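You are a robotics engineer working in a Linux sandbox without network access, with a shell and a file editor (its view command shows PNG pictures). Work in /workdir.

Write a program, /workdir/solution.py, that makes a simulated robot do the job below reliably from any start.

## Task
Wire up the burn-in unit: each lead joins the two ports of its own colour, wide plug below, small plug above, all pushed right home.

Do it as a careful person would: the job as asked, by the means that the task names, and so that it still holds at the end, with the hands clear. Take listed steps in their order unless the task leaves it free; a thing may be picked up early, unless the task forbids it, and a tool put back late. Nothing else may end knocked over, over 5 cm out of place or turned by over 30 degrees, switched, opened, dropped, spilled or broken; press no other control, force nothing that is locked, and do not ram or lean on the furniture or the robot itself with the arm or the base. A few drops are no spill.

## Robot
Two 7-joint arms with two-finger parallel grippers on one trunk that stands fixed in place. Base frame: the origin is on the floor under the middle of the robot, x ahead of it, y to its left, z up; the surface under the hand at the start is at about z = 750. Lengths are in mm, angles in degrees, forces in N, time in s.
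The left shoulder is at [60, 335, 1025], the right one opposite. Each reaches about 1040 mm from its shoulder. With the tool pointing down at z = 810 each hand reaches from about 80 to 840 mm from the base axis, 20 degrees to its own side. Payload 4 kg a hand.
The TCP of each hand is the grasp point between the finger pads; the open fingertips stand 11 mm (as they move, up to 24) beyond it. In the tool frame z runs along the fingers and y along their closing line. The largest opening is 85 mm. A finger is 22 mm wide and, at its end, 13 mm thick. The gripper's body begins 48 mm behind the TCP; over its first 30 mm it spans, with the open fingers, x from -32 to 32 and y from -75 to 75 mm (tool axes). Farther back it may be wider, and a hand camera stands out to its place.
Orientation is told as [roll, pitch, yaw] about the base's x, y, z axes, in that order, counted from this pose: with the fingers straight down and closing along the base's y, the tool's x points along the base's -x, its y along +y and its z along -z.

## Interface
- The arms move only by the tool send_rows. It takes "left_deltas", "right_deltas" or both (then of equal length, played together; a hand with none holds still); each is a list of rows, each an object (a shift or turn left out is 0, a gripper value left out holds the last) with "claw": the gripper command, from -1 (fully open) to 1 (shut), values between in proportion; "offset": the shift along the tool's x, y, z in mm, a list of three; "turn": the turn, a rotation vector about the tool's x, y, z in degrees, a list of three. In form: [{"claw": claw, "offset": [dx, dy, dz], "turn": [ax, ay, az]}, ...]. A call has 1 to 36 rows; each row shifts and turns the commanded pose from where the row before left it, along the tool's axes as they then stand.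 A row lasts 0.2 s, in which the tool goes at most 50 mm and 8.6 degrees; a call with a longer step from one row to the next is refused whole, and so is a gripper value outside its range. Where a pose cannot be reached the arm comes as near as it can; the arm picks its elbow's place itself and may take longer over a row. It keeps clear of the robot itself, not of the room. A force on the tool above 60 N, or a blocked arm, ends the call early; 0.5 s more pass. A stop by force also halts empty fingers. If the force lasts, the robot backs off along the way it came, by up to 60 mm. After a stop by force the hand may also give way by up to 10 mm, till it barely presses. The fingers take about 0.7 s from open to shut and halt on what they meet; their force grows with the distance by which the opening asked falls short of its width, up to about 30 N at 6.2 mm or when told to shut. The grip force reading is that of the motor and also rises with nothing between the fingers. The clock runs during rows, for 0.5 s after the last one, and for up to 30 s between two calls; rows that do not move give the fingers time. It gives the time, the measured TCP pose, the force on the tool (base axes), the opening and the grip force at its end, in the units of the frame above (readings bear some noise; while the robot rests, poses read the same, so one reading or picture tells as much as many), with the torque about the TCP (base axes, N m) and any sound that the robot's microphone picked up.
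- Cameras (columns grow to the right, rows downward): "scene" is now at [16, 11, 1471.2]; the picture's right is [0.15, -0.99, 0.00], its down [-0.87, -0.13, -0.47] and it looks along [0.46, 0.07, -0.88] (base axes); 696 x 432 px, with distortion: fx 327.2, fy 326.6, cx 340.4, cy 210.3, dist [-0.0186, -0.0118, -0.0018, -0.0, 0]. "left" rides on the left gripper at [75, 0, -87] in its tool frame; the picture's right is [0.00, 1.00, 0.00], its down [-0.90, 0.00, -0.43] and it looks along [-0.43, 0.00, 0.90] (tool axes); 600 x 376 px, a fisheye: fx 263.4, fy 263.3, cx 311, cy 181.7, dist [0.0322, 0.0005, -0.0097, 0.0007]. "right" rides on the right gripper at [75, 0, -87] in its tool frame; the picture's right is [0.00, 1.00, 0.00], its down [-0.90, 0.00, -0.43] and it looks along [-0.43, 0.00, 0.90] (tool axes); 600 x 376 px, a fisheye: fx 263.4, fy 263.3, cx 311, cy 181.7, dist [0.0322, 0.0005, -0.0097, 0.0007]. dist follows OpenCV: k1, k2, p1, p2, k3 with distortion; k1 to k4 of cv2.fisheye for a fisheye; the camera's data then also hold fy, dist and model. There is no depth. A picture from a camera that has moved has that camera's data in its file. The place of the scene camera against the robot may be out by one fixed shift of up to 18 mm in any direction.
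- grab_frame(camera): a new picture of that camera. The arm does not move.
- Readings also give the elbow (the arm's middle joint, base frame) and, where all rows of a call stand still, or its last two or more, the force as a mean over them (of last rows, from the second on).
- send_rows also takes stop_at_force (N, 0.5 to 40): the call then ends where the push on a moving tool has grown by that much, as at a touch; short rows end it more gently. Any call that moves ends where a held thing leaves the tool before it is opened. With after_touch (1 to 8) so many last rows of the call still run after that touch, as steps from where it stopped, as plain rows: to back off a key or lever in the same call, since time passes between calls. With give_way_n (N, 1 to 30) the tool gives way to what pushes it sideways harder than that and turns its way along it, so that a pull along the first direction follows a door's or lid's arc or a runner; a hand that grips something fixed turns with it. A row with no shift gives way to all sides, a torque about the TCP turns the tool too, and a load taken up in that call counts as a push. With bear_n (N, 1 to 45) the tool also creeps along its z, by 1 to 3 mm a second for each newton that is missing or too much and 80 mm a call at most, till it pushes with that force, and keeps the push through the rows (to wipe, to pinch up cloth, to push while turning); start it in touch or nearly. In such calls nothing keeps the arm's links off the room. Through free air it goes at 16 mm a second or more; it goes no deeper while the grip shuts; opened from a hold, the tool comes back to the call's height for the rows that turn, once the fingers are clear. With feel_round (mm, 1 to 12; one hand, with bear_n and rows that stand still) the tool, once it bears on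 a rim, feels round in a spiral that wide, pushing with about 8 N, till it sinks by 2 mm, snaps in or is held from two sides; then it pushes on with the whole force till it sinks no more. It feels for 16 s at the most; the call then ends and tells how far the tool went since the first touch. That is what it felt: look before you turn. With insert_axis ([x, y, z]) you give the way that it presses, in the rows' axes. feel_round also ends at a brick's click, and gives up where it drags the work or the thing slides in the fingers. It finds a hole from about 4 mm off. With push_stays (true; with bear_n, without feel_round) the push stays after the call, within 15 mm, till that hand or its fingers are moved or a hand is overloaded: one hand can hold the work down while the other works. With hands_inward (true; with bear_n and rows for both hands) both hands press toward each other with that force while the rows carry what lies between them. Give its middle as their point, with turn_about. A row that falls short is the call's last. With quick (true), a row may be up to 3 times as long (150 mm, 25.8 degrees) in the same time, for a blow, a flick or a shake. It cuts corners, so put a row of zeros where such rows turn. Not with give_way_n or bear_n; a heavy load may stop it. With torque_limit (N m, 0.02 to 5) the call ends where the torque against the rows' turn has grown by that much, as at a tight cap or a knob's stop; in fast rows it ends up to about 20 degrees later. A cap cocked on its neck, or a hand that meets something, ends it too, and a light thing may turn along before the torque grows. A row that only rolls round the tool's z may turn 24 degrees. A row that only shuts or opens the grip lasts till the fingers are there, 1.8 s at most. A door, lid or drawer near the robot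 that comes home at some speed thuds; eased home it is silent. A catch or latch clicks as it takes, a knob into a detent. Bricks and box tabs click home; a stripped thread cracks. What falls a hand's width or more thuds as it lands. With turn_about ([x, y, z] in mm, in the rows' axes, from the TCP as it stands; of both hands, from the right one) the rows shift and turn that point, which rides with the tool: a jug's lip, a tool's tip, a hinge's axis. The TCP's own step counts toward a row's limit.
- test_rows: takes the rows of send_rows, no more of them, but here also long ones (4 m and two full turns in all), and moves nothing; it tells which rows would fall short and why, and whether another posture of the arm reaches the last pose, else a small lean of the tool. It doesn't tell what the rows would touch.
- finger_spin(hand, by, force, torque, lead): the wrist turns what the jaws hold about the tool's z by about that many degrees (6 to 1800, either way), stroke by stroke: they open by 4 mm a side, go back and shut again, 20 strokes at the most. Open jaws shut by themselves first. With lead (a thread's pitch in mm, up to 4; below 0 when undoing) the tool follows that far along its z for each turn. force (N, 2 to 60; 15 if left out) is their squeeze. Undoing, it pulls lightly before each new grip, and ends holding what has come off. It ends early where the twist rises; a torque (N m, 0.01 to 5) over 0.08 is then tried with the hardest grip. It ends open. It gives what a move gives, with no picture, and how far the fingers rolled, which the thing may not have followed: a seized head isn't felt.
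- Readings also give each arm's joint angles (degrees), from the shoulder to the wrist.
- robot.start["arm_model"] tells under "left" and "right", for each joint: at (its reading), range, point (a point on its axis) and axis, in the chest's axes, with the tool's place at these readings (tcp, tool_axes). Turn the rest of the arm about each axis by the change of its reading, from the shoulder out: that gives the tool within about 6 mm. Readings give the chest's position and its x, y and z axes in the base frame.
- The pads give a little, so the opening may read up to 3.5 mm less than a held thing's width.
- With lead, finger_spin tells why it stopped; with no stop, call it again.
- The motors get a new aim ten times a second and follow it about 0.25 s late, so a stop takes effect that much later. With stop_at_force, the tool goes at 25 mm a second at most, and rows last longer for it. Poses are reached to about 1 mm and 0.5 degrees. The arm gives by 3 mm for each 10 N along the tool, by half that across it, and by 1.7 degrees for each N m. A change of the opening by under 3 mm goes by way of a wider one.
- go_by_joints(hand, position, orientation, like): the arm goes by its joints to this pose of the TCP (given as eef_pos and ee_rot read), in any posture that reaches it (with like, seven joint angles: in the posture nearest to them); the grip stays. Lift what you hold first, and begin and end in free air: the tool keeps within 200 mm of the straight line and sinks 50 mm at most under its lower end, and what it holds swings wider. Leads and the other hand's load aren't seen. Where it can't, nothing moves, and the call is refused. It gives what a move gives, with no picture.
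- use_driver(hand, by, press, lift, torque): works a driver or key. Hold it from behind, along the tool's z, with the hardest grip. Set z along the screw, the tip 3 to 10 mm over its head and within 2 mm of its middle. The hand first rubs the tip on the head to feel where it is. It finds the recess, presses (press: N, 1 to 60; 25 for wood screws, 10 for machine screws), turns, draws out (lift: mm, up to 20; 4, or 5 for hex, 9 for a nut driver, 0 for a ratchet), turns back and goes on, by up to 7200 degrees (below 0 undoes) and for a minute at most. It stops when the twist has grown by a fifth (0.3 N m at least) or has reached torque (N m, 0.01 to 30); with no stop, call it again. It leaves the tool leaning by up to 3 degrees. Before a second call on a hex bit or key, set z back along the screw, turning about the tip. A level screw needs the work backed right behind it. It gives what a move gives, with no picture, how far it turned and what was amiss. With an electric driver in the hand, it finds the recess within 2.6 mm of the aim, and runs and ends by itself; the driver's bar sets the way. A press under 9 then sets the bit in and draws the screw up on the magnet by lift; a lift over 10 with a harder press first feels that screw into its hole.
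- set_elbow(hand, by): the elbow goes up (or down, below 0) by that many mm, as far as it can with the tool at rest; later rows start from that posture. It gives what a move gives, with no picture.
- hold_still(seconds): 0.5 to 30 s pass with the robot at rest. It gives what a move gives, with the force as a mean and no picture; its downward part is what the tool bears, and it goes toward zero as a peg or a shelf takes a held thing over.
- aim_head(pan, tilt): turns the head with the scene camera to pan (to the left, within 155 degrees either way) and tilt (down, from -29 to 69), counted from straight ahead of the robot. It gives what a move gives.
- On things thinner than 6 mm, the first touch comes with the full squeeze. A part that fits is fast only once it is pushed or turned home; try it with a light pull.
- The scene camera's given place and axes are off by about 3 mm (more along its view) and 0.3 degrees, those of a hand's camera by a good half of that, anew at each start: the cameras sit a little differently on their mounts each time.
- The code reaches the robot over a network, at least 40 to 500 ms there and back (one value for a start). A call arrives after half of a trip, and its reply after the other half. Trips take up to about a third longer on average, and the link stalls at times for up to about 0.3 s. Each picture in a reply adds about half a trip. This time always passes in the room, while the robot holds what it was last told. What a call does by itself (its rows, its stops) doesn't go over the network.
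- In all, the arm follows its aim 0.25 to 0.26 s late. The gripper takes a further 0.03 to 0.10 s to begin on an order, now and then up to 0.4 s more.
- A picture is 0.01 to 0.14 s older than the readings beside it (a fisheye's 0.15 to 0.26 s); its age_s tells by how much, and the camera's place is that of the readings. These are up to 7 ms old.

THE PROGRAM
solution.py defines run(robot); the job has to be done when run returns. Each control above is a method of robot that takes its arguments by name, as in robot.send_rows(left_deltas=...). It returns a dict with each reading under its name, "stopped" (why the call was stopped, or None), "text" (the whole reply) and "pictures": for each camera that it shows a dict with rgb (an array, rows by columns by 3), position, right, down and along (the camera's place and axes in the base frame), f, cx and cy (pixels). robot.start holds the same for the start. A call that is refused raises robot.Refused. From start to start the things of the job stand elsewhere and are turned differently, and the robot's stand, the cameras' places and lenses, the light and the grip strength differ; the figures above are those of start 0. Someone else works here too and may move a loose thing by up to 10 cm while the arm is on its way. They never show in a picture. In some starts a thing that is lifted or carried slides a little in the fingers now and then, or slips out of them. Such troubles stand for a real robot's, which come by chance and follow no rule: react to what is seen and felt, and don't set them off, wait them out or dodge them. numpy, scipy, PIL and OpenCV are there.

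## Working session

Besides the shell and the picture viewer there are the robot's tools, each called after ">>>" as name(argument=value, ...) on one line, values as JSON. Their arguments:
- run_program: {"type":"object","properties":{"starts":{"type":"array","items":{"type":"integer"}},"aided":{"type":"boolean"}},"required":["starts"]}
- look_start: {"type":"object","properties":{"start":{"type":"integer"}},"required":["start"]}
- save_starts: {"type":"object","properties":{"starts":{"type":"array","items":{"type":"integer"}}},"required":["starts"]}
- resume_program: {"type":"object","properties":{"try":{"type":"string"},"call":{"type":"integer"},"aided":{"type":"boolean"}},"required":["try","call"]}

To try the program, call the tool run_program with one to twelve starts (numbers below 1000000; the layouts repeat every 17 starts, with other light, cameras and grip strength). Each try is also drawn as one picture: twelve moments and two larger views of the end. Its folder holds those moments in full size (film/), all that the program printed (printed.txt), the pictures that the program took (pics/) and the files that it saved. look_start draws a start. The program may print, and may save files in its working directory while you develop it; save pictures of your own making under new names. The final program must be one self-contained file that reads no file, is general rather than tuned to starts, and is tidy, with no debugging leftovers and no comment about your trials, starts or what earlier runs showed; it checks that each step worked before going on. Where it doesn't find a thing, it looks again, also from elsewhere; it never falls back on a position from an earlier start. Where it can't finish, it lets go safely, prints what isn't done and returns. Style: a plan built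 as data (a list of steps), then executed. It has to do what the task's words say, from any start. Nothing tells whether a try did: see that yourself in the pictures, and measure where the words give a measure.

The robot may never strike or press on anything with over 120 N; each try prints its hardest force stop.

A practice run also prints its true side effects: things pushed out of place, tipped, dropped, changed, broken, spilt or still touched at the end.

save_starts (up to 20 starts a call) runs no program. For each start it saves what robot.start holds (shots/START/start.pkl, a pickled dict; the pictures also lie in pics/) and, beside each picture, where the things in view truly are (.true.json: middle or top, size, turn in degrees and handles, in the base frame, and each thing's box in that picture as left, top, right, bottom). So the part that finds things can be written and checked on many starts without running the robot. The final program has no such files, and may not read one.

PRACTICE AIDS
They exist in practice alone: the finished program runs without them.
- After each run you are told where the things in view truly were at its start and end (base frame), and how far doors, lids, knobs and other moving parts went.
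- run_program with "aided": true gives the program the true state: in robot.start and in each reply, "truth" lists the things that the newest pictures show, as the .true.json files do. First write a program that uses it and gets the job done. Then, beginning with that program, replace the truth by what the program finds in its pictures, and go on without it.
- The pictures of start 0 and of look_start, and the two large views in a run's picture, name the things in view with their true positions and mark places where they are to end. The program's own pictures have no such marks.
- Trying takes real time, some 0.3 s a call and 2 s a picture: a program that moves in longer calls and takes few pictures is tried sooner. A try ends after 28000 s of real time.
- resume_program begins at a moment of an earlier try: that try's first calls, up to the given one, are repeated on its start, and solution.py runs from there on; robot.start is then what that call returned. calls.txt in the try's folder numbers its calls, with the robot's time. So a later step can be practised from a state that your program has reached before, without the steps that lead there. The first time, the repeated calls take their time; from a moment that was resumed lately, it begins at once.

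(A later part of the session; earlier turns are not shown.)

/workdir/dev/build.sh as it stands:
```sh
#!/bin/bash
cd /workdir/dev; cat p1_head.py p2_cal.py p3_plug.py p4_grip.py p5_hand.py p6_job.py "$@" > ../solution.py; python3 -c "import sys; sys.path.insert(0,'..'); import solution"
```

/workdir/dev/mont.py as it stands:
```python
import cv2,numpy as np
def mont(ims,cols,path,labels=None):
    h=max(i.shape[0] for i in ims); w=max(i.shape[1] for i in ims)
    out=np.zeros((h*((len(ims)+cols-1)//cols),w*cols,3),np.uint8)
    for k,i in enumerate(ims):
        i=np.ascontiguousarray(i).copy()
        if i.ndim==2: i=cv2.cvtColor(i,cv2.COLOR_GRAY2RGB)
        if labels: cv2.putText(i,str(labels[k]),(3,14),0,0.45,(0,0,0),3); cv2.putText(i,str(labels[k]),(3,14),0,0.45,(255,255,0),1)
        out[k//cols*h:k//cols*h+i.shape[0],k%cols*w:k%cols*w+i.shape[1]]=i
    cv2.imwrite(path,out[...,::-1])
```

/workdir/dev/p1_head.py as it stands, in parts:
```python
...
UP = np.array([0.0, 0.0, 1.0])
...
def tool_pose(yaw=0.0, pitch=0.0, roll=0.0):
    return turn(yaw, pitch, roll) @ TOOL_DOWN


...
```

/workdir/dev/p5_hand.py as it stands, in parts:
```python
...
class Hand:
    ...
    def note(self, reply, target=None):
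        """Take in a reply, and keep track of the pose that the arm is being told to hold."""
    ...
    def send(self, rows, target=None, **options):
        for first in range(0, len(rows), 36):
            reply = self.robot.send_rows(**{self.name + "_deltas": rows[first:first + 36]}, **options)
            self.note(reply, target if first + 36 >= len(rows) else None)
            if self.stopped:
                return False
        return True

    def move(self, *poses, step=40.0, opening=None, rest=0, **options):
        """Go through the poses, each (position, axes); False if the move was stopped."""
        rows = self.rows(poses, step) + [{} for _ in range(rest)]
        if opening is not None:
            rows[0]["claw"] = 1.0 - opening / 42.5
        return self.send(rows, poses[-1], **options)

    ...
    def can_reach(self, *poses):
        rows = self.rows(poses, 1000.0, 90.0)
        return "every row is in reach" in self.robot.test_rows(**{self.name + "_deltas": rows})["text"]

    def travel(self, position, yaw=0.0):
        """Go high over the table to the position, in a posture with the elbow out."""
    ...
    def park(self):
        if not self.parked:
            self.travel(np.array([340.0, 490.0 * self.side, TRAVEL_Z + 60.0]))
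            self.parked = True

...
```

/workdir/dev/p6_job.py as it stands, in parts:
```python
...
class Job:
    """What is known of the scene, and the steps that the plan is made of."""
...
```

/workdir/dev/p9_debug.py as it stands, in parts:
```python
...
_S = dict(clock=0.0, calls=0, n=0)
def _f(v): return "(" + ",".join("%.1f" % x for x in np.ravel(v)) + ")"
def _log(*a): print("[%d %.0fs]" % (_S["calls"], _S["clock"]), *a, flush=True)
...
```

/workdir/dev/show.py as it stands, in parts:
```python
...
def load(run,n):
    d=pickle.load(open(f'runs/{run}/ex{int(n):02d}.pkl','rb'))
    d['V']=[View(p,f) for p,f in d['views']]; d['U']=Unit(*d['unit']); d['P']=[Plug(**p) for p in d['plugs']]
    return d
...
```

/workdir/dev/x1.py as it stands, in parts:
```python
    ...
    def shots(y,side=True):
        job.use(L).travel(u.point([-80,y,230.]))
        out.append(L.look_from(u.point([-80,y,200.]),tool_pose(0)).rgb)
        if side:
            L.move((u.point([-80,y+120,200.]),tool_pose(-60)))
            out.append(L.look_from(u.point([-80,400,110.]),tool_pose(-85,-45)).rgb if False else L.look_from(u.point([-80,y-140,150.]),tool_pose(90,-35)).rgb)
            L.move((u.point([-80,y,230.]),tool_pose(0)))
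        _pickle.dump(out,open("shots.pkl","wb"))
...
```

>>> run_program(starts=[1,16])

```text
start 1: the program ran to its end; ended at 560 s after 315 calls; force stops 0; side effects: none; picture: runs/010_start1/film.png
truly, at the start (base frame, mm): red test lead middle [343.0, 346.0, 752.0]; red wide plug middle [456.0, 354.0, 754.0], turned -96.0 degrees; red small plug middle [452.0, 314.0, 753.0], turned -96.0 degrees; black test lead middle [348.0, 247.0, 752.0]; black wide plug middle [461.0, 236.0, 754.0], turned -106.0 degrees; black small plug middle [450.0, 197.0, 753.0], turned -106.0 degrees; white test lead middle [336.0, 134.0, 752.0]; white wide plug middle [450.0, 131.0, 754.0], turned -101.0 degrees; white small plug middle [442.0, 92.0, 753.0], turned -101.0 degrees; orange test lead middle [334.0, 36.0, 752.0]; orange wide plug middle [447.0, 52.0, 754.0], turned -92.0 degrees; orange small plug middle [445.0, 12.0, 753.0], turned -92.0 degrees; yellow test lead middle [327.0, -56.0, 753.0]; yellow wide plug middle [437.0, -40.0, 754.0], turned -89.0 degrees; yellow small plug middle [439.0, -76.0, 753.0], turned -94.0 degrees; purple test lead middle [346.0, -109.0, 753.0]
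truly, at the end (base frame, mm): red test lead middle [491.0, 230.0, 784.0]; red wide plug middle [532.0, 165.0, 782.0], turned -90.0 degrees; red small plug middle [588.0, 235.0, 842.0], turned -90.0 degrees; black test lead middle [458.0, 45.0, 780.0]; black wide plug middle [466.0, 183.0, 755.0], turned -24.0 degrees; black small plug middle [588.0, 25.0, 842.0], turned -90.0 degrees; white test lead middle [467.0, 142.0, 785.0]; white wide plug middle [532.0, 235.0, 782.0], turned -90.0 degrees; white small plug middle [588.0, 95.0, 842.0], turned -90.0 degrees; orange test lead middle [427.0, -15.0, 756.0]; orange wide plug middle [532.0, -45.0, 781.0], turned -90.0 degrees; orange small plug middle [526.0, -17.0, 753.0], turned -80.0 degrees; yellow test lead middle [326.0, -56.0, 753.0]; yellow wide plug middle [436.0, -40.0, 754.0], turned -90.0 degrees; yellow small plug middle [439.0, -76.0, 753.0], turned -94.0 degrees; purple test lead middle [346.0, -109.0, 753.0]
[33 63s] unit True (539.6,-9.8,750.0) -0.04 (2.3,-0.3,-2.8,-0.1,-0.0,0.1) (1.6,2.2,-3.8,-0.0,-0.1,0.0) wrbyobpgrywbbgop
[44 86s] ex1 red wide at (-89.2,363.9,4.0) yaw -6 p 0 r 0 sc 0.92
[50 97s]     left plug at -4 slide 0 open 23 tips 1.0 cost 0.00 -> ok w 15.9 (0.4,-1.4,0.3)
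[52 104s] pre force (0.1,-0.2,0.0)
[55 109s]     push (9.1,-0.4,0.1) heard: snap w 15.9 (-3.7,0.1,2.0) 
[72 129s] ex2 red small at (-55.4,308.5,5.4) yaw 50 p 3 r 4 sc 0.90
[78 142s]     left plug at -4 slide 0 open 19 tips 3.2 cost 0.00 -> ok w 12.5 (0.5,0.0,0.7)
[80 149s] pre force (0.3,-0.5,-0.2)
[83 153s]     push (7.0,-0.2,1.1) heard: snap w 12.5 (-3.9,0.7,3.0) 
[102 182s] ex3 black wide at (-83.4,246.6,4.0) yaw -15 p 0 r 0 sc 0.75
[110 196s]     left plug at -4 slide -42 open 23 tips 1.0 cost 1.03 -> FAIL w -1.0 (0.0,0.0,0.0)
[120 207s] ex4 black wide at (-83.7,246.8,4.0) yaw -15 p 0 r 0 sc 0.70
[128 222s]     left plug at -4 slide -36 open 23 tips 1.0 cost 0.90 -> FAIL w -1.0 (0.0,0.0,0.0)
[142 239s] ex5 black small at (-93.5,208.0,3.2) yaw -16 p 0 r 0 sc 0.72
[148 255s]     left plug at -4 slide 0 open 19 tips 1.0 cost 0.02 -> ok w 12.5 (-0.1,0.1,0.2)
[150 263s] pre force (0.4,0.1,-0.3)
[153 268s]     push (6.7,-0.4,-0.0) heard: snap w 12.5 (-1.2,1.3,1.2) 
[182 318s] ex6 white wide at (-94.6,141.7,4.0) yaw -11 p 0 r 0 sc 0.86
[188 331s]     left plug at -4 slide 0 open 23 tips 3.7 cost 0.40 -> ok w 16.0 (-0.1,-0.0,0.7)
[190 340s] pre force (0.1,0.0,-0.0)
[193 345s]     push (9.5,0.3,0.3) heard: snap w 16.0 (-3.1,0.2,1.3) 
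[216 377s] ex7 white small at (-98.0,101.0,3.2) yaw -52 p 0 r 0 sc 0.84
[222 390s]     left plug at -4 slide 12 open 19 tips 1.0 cost 0.40 -> ok w 12.4 (0.2,-0.1,-0.6)
[224 396s] pre force (0.2,-0.1,0.3)
[227 401s]     push (7.7,-0.3,-0.1) heard: snap w 12.4 (-3.0,0.6,0.6) 
[248 436s] ex8 orange wide at (-98.4,61.2,4.0) yaw -2 p 0 r 0 sc 0.90
[254 449s]     right plug at -4 slide 0 open 23 tips 1.0 cost 0.33 -> ok w 15.8 (0.7,-1.8,1.9)
[256 456s] pre force (0.4,0.0,-0.1)
[259 462s]     push (9.7,0.3,-0.5) heard: snap w 15.8 (-1.5,-0.9,-0.5) 
[278 497s] ex9 orange small at (-18.1,-6.5,5.4) yaw 8 p 1 r -2 sc 0.83
[287 513s]     right shift at -42 slide 0 open 19 tips 0.5 cost 3.04 -> FAIL w 0.3 (0.7,-1.9,2.0)
[297 524s] ex10 orange small at (-18.3,-7.3,5.5) yaw 9 p 0 r -2 sc 0.83
[306 538s]     right shift at -42 slide 0 open 19 tips 0.5 cost 3.20 -> FAIL w 0.1 (1.2,-1.3,2.1)

start 16: the program ran to its end; ended at 722 s after 393 calls; force stops 0; side effects: none; picture: runs/010_start16/film.png
truly, at the start (base frame, mm): red test lead middle [405.0, 295.0, 752.0]; red wide plug middle [518.0, 285.0, 754.0], turned -105.0 degrees; red small plug middle [507.0, 246.0, 753.0], turned -105.0 degrees; black test lead middle [367.0, 192.0, 752.0]; black wide plug middle [480.0, 181.0, 754.0], turned -106.0 degrees; black small plug middle [470.0, 143.0, 753.0], turned -106.0 degrees; white test lead middle [383.0, 117.0, 752.0]; white wide plug middle [495.0, 100.0, 754.0], turned -109.0 degrees; white small plug middle [482.0, 62.0, 753.0], turned -109.0 degrees; orange test lead middle [385.0, 14.0, 752.0]; orange wide plug middle [496.0, -9.0, 754.0], turned -112.0 degrees; orange small plug middle [481.0, -46.0, 753.0], turned -112.0 degrees; yellow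 test lead middle [378.0, -120.0, 752.0]; yellow wide plug middle [479.0, -96.0, 754.0], turned -70.0 degrees; yellow small plug middle [493.0, -134.0, 753.0], turned -70.0 degrees; purple test lead middle [321.0, -160.0, 752.0]
truly, at the end (base frame, mm): red test lead middle [492.0, 177.0, 801.0]; red wide plug middle [531.0, 115.0, 783.0], turned -89.0 degrees; red small plug middle [588.0, 185.0, 842.0], turned -90.0 degrees; black test lead middle [499.0, -40.0, 804.0]; black wide plug middle [532.0, 45.0, 782.0], turned -90.0 degrees; black small plug middle [588.0, -25.0, 842.0], turned -90.0 degrees; white test lead middle [407.0, 168.0, 759.0]; white wide plug middle [532.0, 185.0, 782.0], turned -90.0 degrees; white small plug middle [476.0, 66.0, 753.0], turned -134.0 degrees; orange test lead middle [470.0, -165.0, 779.0]; orange wide plug middle [511.0, -16.0, 754.0], turned -36.0 degrees; orange small plug middle [588.0, -234.0, 842.0], turned -90.0 degrees; yellow test lead middle [378.0, -121.0, 752.0]; yellow wide plug middle [479.0, -98.0, 754.0], turned -69.0 degrees; yellow small plug middle [493.0, -134.0, 753.0], turned -70.0 degrees; purple test lead middle [321.0, -159.0, 752.0]
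x2 red small at (-24.0,294.7,3.2) yaw 35 p -0 r 0 sc 0.89
[78 139s]     left shift at -33 slide 0 open 19 tips 0.5 cost 2.44 -> ok w 1.5 (-0.5,-0.0,-0.3)
[94 157s] ex3 red small at (-79.0,311.3,3.2) yaw 49 p -0 r 0 sc 0.88
[100 170s]     left plug at -4 slide 0 open 19 tips 1.0 cost 0.02 -> ok w 12.4 (0.6,-0.1,0.5)
[102 176s] pre force (-0.1,-0.2,-0.3)
[105 181s]     push (8.1,-0.3,-0.2) heard: snap w 12.4 (-1.5,0.1,0.1) 
[131 219s] ex5 black wide at (-63.2,241.8,4.0) yaw -8 p 0 r 0 sc 0.69
[137 236s]     left plug at -4 slide -42 open 23 tips 1.0 cost 1.31 -> ok w 15.9 (-0.4,-0.2,1.0)
[139 244s] pre force (0.2,0.1,0.3)
[142 249s]     push (9.9,-0.5,-0.2) heard: snap w 15.9 (-0.3,-0.8,-0.9) 
[159 269s] ex6 black small at (-53.0,188.4,3.2) yaw 50 p -0 r 0 sc 0.60
[165 282s]     left shift at -54 slide 0 open 19 tips 0.5 cost 4.70 -> ok w 2.2 (1.4,-1.5,2.2)
[181 301s] ex7 black small at (-103.7,221.2,3.2) yaw 38 p -0 r 0 sc 0.63
[187 313s]     left plug at -4 slide 0 open 19 tips 1.0 cost 0.00 -> ok w 12.3 (0.6,0.6,-0.7)
[189 321s] pre force (-0.1,0.1,-0.3)
[192 326s]     push (5.8,-0.7,0.2) heard: snap w 12.3 (-2.0,1.4,0.6) 
[221 378s] ex8 white wide at (-49.0,161.6,4.0) yaw -18 p 0 r 0 sc 0.91
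[229 393s]     left plug at -9 slide 0 open 23 tips 1.0 cost 0.75 -> FAIL w -1.0 (0.0,0.0,0.0)
[245 418s] ex9 white wide at (-49.1,161.4,4.0) yaw -18 p 0 r 0 sc 0.90
[251 430s]     left plug at -9 slide -24 open 23 tips 1.0 cost 0.81 -> ok w 16.4 (0.3,-0.7,0.2)
[253 438s] pre force (0.2,-0.0,0.1)
[256 444s]     push (10.9,-0.4,-1.0) heard: snap w 16.4 (-0.2,-2.3,-0.2) 
[285 502s] ex9 NOT FOUND white small
[303 541s] ex10 orange wide at (-47.8,52.1,4.0) yaw -22 p 0 r 0 sc 0.78
[310 558s]     right plug at -4 slide 0 open 23 tips 1.0 cost 0.14 -> FAIL w -1.0 (0.0,0.0,0.0)
[320 569s] ex11 orange wide at (-47.0,53.4,4.0) yaw -23 p 0 r 0 sc 0.78
[327 583s]     right plug at -4 slide 6 open 23 tips 1.0 cost 0.45 -> FAIL w -1.0 (0.0,0.0,0.0)
[343 616s] ex12 orange small at (-62.8,14.8,6.2) yaw -22 p 0 r 1 sc 0.72
[349 630s]     right plug at -4 slide -12 open 19 tips 4.0 cost 0.46 -> ok w 12.6 (0.4,0.6,0.3)
[351 638s] pre force (0.2,0.1,-0.2)
[354 642s]     push (-0.3,1.0,-1.2)  w 12.6 (-2.5,-0.8,-1.0) 
[370 666s] ex13 orange small at (-73.6,52.7,5.1) yaw 74 p 6 r 5 sc 0.89
[376 685s]     right plug at -4 slide 0 open 19 tips 2.9 cost 0.10 -> ok w 12.8 (1.0,-0.3,0.4)
[378 693s] pre force (0.1,-0.0,0.1)
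[381 698s]     push (6.4,0.0,-0.5) heard: snap w 12.8 (-1.0,-0.5,-0.2)
```

```bash
cd /workdir; python3 - <<'E'
import sys,pickle; sys.path.insert(0,'dev')
from mont import *
ims=[]
for r in ('010_start1','010_start16'):
    s=pickle.load(open(f'runs/{r}/shots.pkl','rb'))
    ims+=[cv2.resize(x[:260,70:530][::-1,::-1],None,fx=.93,fy=.93,interpolation=cv2.INTER_AREA) for x in s[:9]]
mont(ims,3,'v/a.png',list(range(18)))
E
```

```text
(no output)
```

View /workdir/v/a.png

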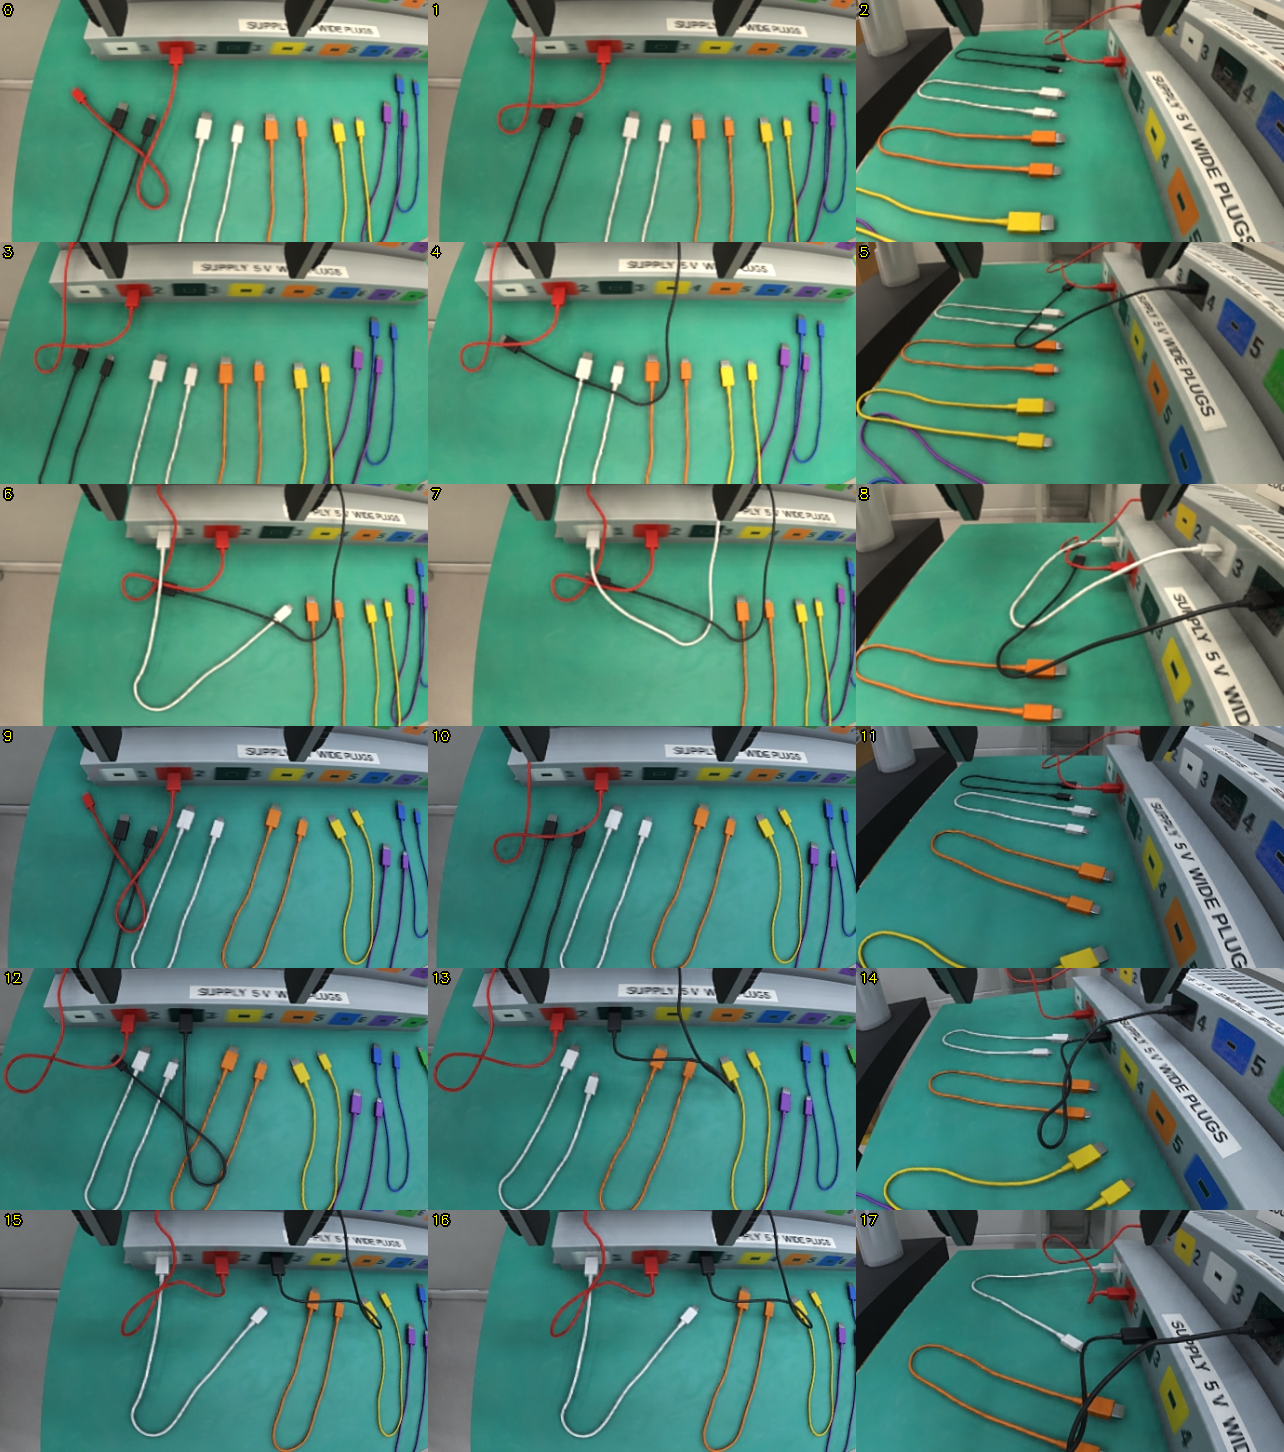

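```bash
cd /workdir; cat > dev/x2.py <<'E'

def _run(robot):
    job=Job(robot); R=job.hands[1]; job.hands[0].park()
    def p(tag,t): _log(tag,_f(R.position-t),_f(R.force),R.stopped, _f(np.degrees(Rotation.from_matrix(R.axes@ax.T).as_rotvec())), _f(_S["reply"]["right_joint angles"]))
    for (x,y,yaw) in ((492,-8,-22),(440,50,0),(450,-250,40)):
        ax=tool_pose(yaw); t=np.array([x,y,800.])
        R.travel(np.array([x-30,y,980.])); R.move((t+85*UP,ax),opening=23,rest=2); p("above",t+85*UP)
        R.move((t+14*UP,ax),step=25.); p("near",t+14*UP)
        R.move((t,ax),step=4.,stop_at_force=8.); p("down",t)
        R.send([{}]); p("rest",t)
        R.move((t,ax)); p("corr",t)
        R.move((t+[30,0,0],ax),step=5.,stop_at_force=8.); p("slide",t+[30,0,0])
        R.move((t,ax),step=5.); p("back",t)
        R.move((t+14*UP,ax),step=5.); p("up",t+14*UP)
        R.move((t,ax),step=4.); p("down plain",t)
E
dev/build.sh p9_debug.py x2.py
```

```text
(no output)
```

>>> run_program(starts=[16])

```text
start 16: the program ran to its end; ended at 58 s after 33 calls; force stops 0; side effects: none; picture: runs/011_start16/film.png
truly, at the start (base frame, mm): red test lead middle [405.0, 295.0, 752.0]; red wide plug middle [518.0, 285.0, 754.0], turned -105.0 degrees; red small plug middle [507.0, 246.0, 753.0], turned -105.0 degrees; black test lead middle [367.0, 192.0, 752.0]; black wide plug middle [480.0, 181.0, 754.0], turned -106.0 degrees; black small plug middle [470.0, 143.0, 753.0], turned -106.0 degrees; white test lead middle [383.0, 117.0, 752.0]; white wide plug middle [495.0, 100.0, 754.0], turned -109.0 degrees; white small plug middle [482.0, 62.0, 753.0], turned -109.0 degrees; orange test lead middle [385.0, 14.0, 752.0]; orange wide plug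 middle [496.0, -9.0, 754.0], turned -112.0 degrees; orange small plug middle [481.0, -46.0, 753.0], turned -112.0 degrees; yellow test lead middle [378.0, -120.0, 752.0]; yellow wide plug middle [479.0, -96.0, 754.0], turned -70.0 degrees; yellow small plug middle [493.0, -134.0, 753.0], turned -70.0 degrees; purple test lead middle [321.0, -160.0, 752.0]
truly, at the end (base frame, mm): red test lead middle [405.0, 295.0, 752.0]; red wide plug middle [518.0, 285.0, 754.0], turned -105.0 degrees; red small plug middle [507.0, 246.0, 753.0], turned -105.0 degrees; black test lead middle [367.0, 192.0, 752.0]; black wide plug middle [480.0, 181.0, 754.0], turned -106.0 degrees; black small plug middle [470.0, 143.0, 753.0], turned -106.0 degrees; white test lead middle [383.0, 117.0, 752.0]; white wide plug middle [495.0, 100.0, 754.0], turned -109.0 degrees; white small plug middle [482.0, 62.0, 753.0], turned -109.0 degrees; orange test lead middle [385.0, 14.0, 752.0]; orange wide plug middle [496.0, -9.0, 754.0], turned -112.0 degrees; orange small plug middle [481.0, -46.0, 753.0], turned -112.0 degrees; yellow test lead middle [378.0, -120.0, 752.0]; yellow wide plug middle [479.0, -96.0, 754.0], turned -70.0 degrees; yellow small plug middle [493.0, -134.0, 753.0], turned -70.0 degrees; purple test lead middle [321.0, -160.0, 752.0]
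14s] rest (1.1,0.5,0.4) (-0.1,-0.0,0.0) None (-0.2,-0.1,0.3) (7.0,62.6,-60.9,83.6,57.1,68.0,81.5)
[7 15s] corr (-0.5,-0.9,0.4) (0.4,1.1,0.1) None (0.3,-0.2,-0.2) (6.6,62.3,-61.0,84.5,57.1,67.1,80.7)
[8 17s] slide (-1.1,0.2,0.1) (-2.3,0.2,0.5) None (-0.0,0.4,0.0) (7.2,64.4,-60.5,77.7,56.2,70.3,86.2)
[9 19s] back (-0.1,-0.6,1.2) (0.5,0.1,0.4) None (-0.2,-0.2,-0.1) (6.9,62.5,-61.3,84.0,57.4,68.1,80.6)
[10 20s] up (-0.5,-0.1,-0.5) (-0.8,0.0,-0.4) None (-0.1,0.1,0.2) (6.7,61.7,-62.1,83.3,56.2,69.4,81.9)
[11 22s] down plain (0.0,0.0,-0.7) (-0.1,0.0,0.4) None (-0.1,0.0,0.3) (6.9,62.7,-61.1,83.8,57.1,67.9,81.4)
[14 27s] above (1.6,-3.7,-0.1) (0.6,0.2,-0.6) None (-0.2,0.0,-0.2) (13.3,57.3,-67.8,79.6,53.0,77.8,97.6)
[15 28s] near (-0.9,2.1,-1.8) (-0.4,-0.2,0.3) None (-0.2,0.0,-0.2) (15.0,62.3,-63.1,83.3,57.3,70.1,94.2)
[16 30s] down (-0.5,0.0,1.3) (0.2,0.1,0.3) None (0.1,0.3,0.2) (14.5,63.2,-62.6,84.1,58.0,68.7,94.4)
[17 31s] rest (-0.3,0.0,1.7) (0.2,-0.2,-0.2) None (0.1,0.2,0.2) (14.5,63.2,-62.6,84.1,58.0,68.7,94.4)
[18 32s] corr (-0.6,0.4,-0.8) (0.7,1.1,0.2) None (0.1,0.2,0.2) (14.6,63.4,-62.5,84.1,58.1,68.5,94.3)
[19 34s] slide (-1.2,0.4,-0.6) (0.0,0.4,-0.4) None (0.0,0.0,-0.3) (14.1,65.2,-63.0,79.2,58.8,71.0,97.9)
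[20 36s] back (-0.7,0.7,0.7) (0.1,-0.7,0.5) None (-0.0,-0.1,-0.2) (14.6,63.4,-62.9,84.2,58.6,68.9,93.4)
[21 37s] up (0.1,0.4,-0.1) (0.0,-0.6,-0.7) None (0.0,0.0,0.3) (14.4,62.4,-63.6,83.6,57.6,70.1,94.7)
[22 39s] down plain (0.1,0.2,-0.7) (-0.3,0.7,-0.1) None (0.0,0.0,-0.2) (14.7,63.4,-62.6,84.1,58.4,68.7,93.8)
[25 46s] above (-0.1,-0.5,-0.4) (0.2,-0.3,-0.9) None (0.1,0.2,0.1) (-34.0,50.8,-78.8,107.8,53.6,70.3,156.8)
[26 48s] near (-0.2,0.7,-0.8) (0.3,0.6,0.0) None (-0.2,-0.1,0.0) (-30.2,56.1,-70.7,112.6,62.5,62.3,150.5)
[27 49s] down (0.3,-0.6,0.3) (-0.6,-0.9,0.1) None (-0.1,-0.1,-0.0) (-30.0,57.9,-70.1,113.1,64.9,61.9,149.1)
[28 50s] rest (0.4,-0.7,0.6) (0.0,0.4,-0.1) None (-0.2,-0.1,-0.0) (-30.0,57.9,-70.1,113.1,64.9,61.9,149.1)
[29 51s] corr (0.3,0.5,-0.3) (1.1,0.6,-0.1) None (0.2,0.2,0.1) (-30.2,58.2,-70.2,112.9,64.7,61.8,149.5)
[30 53s] slide (-0.8,0.4,-0.2) (0.8,0.1,-0.8) None (0.2,0.2,0.1) (-29.1,59.7,-69.5,107.5,63.9,63.8,153.6)
[31 55s] back (-0.7,0.6,-0.1) (0.8,0.0,0.5) None (0.1,-0.4,0.1) (-30.0,57.5,-69.8,113.6,65.1,60.9,148.8)
[32 56s] up (0.1,-0.4,-0.2) (0.1,0.0,0.3) None (-0.1,0.2,-0.3) (-30.5,56.4,-71.1,112.3,62.4,62.8,150.5)
[33 58s] down plain (0.1,0.6,-0.1) (-0.2,0.0,0.3) None (-0.2,0.2,0.3) (-29.6,57.7,-69.6,112.8,64.2,61.6,149.8)
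```

```bash
cd /workdir; cat > dev/x2.py <<'E'

def _run(robot):
    job=Job(robot)
    for h in job.hands:
        h.park()
        try:
            r=robot.go_by_joints(hand=h.name,position=[340.,490.*h.side,1040.],orientation=[0,0,0],like=[-35,42,-70,105,-135,-65,-60]); h.note(r)
            _log(h.name,_f(h.position),_f(r[h.name+"_joint angles"]), r["text"][:200].replace("\n","|") if h.side>0 else "")
        except robot.Refused as e: _log("refused",str(e)[:300])
    for h in job.hands:
        for x,y in ((400,400),(450,150),(450,0),(600,0),(600,-80),(450,-150)):
            s=""
            for yaw in range(-180,181,30):
                p=np.array([x,y*h.side,885.])
                s+="#" if h.can_reach((p+95*UP,tool_pose(0)),(p,tool_pose(yaw/2)),(p,tool_pose(yaw)),(p-110*UP,tool_pose(yaw))) else "."
            _log(h.name,x,y*h.side,s)
E
dev/build.sh p9_debug.py x2.py
```

```text
(no output)
```

>>> run_program(starts=[16])

```text
start 16: the program ran to its end; ended at 73 s after 160 calls; force stops 0; side effects: none; picture: runs/012_start16/film.png
truly, at the start (base frame, mm): red test lead middle [405.0, 295.0, 752.0]; red wide plug middle [518.0, 285.0, 754.0], turned -105.0 degrees; red small plug middle [507.0, 246.0, 753.0], turned -105.0 degrees; black test lead middle [367.0, 192.0, 752.0]; black wide plug middle [480.0, 181.0, 754.0], turned -106.0 degrees; black small plug middle [470.0, 143.0, 753.0], turned -106.0 degrees; white test lead middle [383.0, 117.0, 752.0]; white wide plug middle [495.0, 100.0, 754.0], turned -109.0 degrees; white small plug middle [482.0, 62.0, 753.0], turned -109.0 degrees; orange test lead middle [385.0, 14.0, 752.0]; orange wide plug middle [496.0, -9.0, 754.0], turned -112.0 degrees; orange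 small plug middle [481.0, -46.0, 753.0], turned -112.0 degrees; yellow test lead middle [378.0, -120.0, 752.0]; yellow wide plug middle [479.0, -96.0, 754.0], turned -70.0 degrees; yellow small plug middle [493.0, -134.0, 753.0], turned -70.0 degrees; purple test lead middle [321.0, -160.0, 752.0]
truly, at the end (base frame, mm): red test lead middle [405.0, 295.0, 752.0]; red wide plug middle [518.0, 285.0, 754.0], turned -105.0 degrees; red small plug middle [507.0, 246.0, 753.0], turned -105.0 degrees; black test lead middle [367.0, 192.0, 752.0]; black wide plug middle [480.0, 181.0, 754.0], turned -106.0 degrees; black small plug middle [470.0, 143.0, 753.0], turned -106.0 degrees; white test lead middle [383.0, 117.0, 752.0]; white wide plug middle [495.0, 100.0, 754.0], turned -109.0 degrees; white small plug middle [482.0, 62.0, 753.0], turned -109.0 degrees; orange test lead middle [385.0, 14.0, 752.0]; orange wide plug middle [496.0, -9.0, 754.0], turned -112.0 degrees; orange small plug middle [481.0, -46.0, 753.0], turned -112.0 degrees; yellow test lead middle [378.0, -120.0, 752.0]; yellow wide plug middle [479.0, -96.0, 754.0], turned -70.0 degrees; yellow small plug middle [493.0, -134.0, 753.0], turned -70.0 degrees; purple test lead middle [321.0, -160.0, 752.0]
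[2 19s] left (340.1,489.7,1040.2) (-93.6,32.6,-98.2,103.1,-147.5,-83.3,-10.1) clock: 19.4|left_eef_pos: [340.1, 489.7, 1040.2]|left_ee_rot: [0.1, 0.0, -0.1]|left_force: [-0.1, 0.3, 0.1]|left_torque: [0.01, 0.0, 0.01]|left_width: 85.5|left_grasp_force: 0.0|left_joint angles: [-9
[4 40s] right (340.0,-490.3,1040.2) (-93.4,32.3,-97.7,102.9,-147.6,-83.4,-9.8) 
[17 40s] left 400 400.0 #############
[30 40s] left 450 150.0 ###########..
[43 40s] left 450 0.0 ###########..
[56 40s] left 600 0.0 ###########..
[69 40s] left 600 -80.0 ###########..
[82 40s] left 450 -150.0 ###########..
[95 40s] right 400 -400.0 #############
[108 40s] right 450 -150.0 ..###########
[121 40s] right 450 -0.0 ..###########
[134 40s] right 600 -0.0 ..###########
[147 40s] right 600 80.0 ..###########
[160 40s] right 450 150.0 ..###########
```

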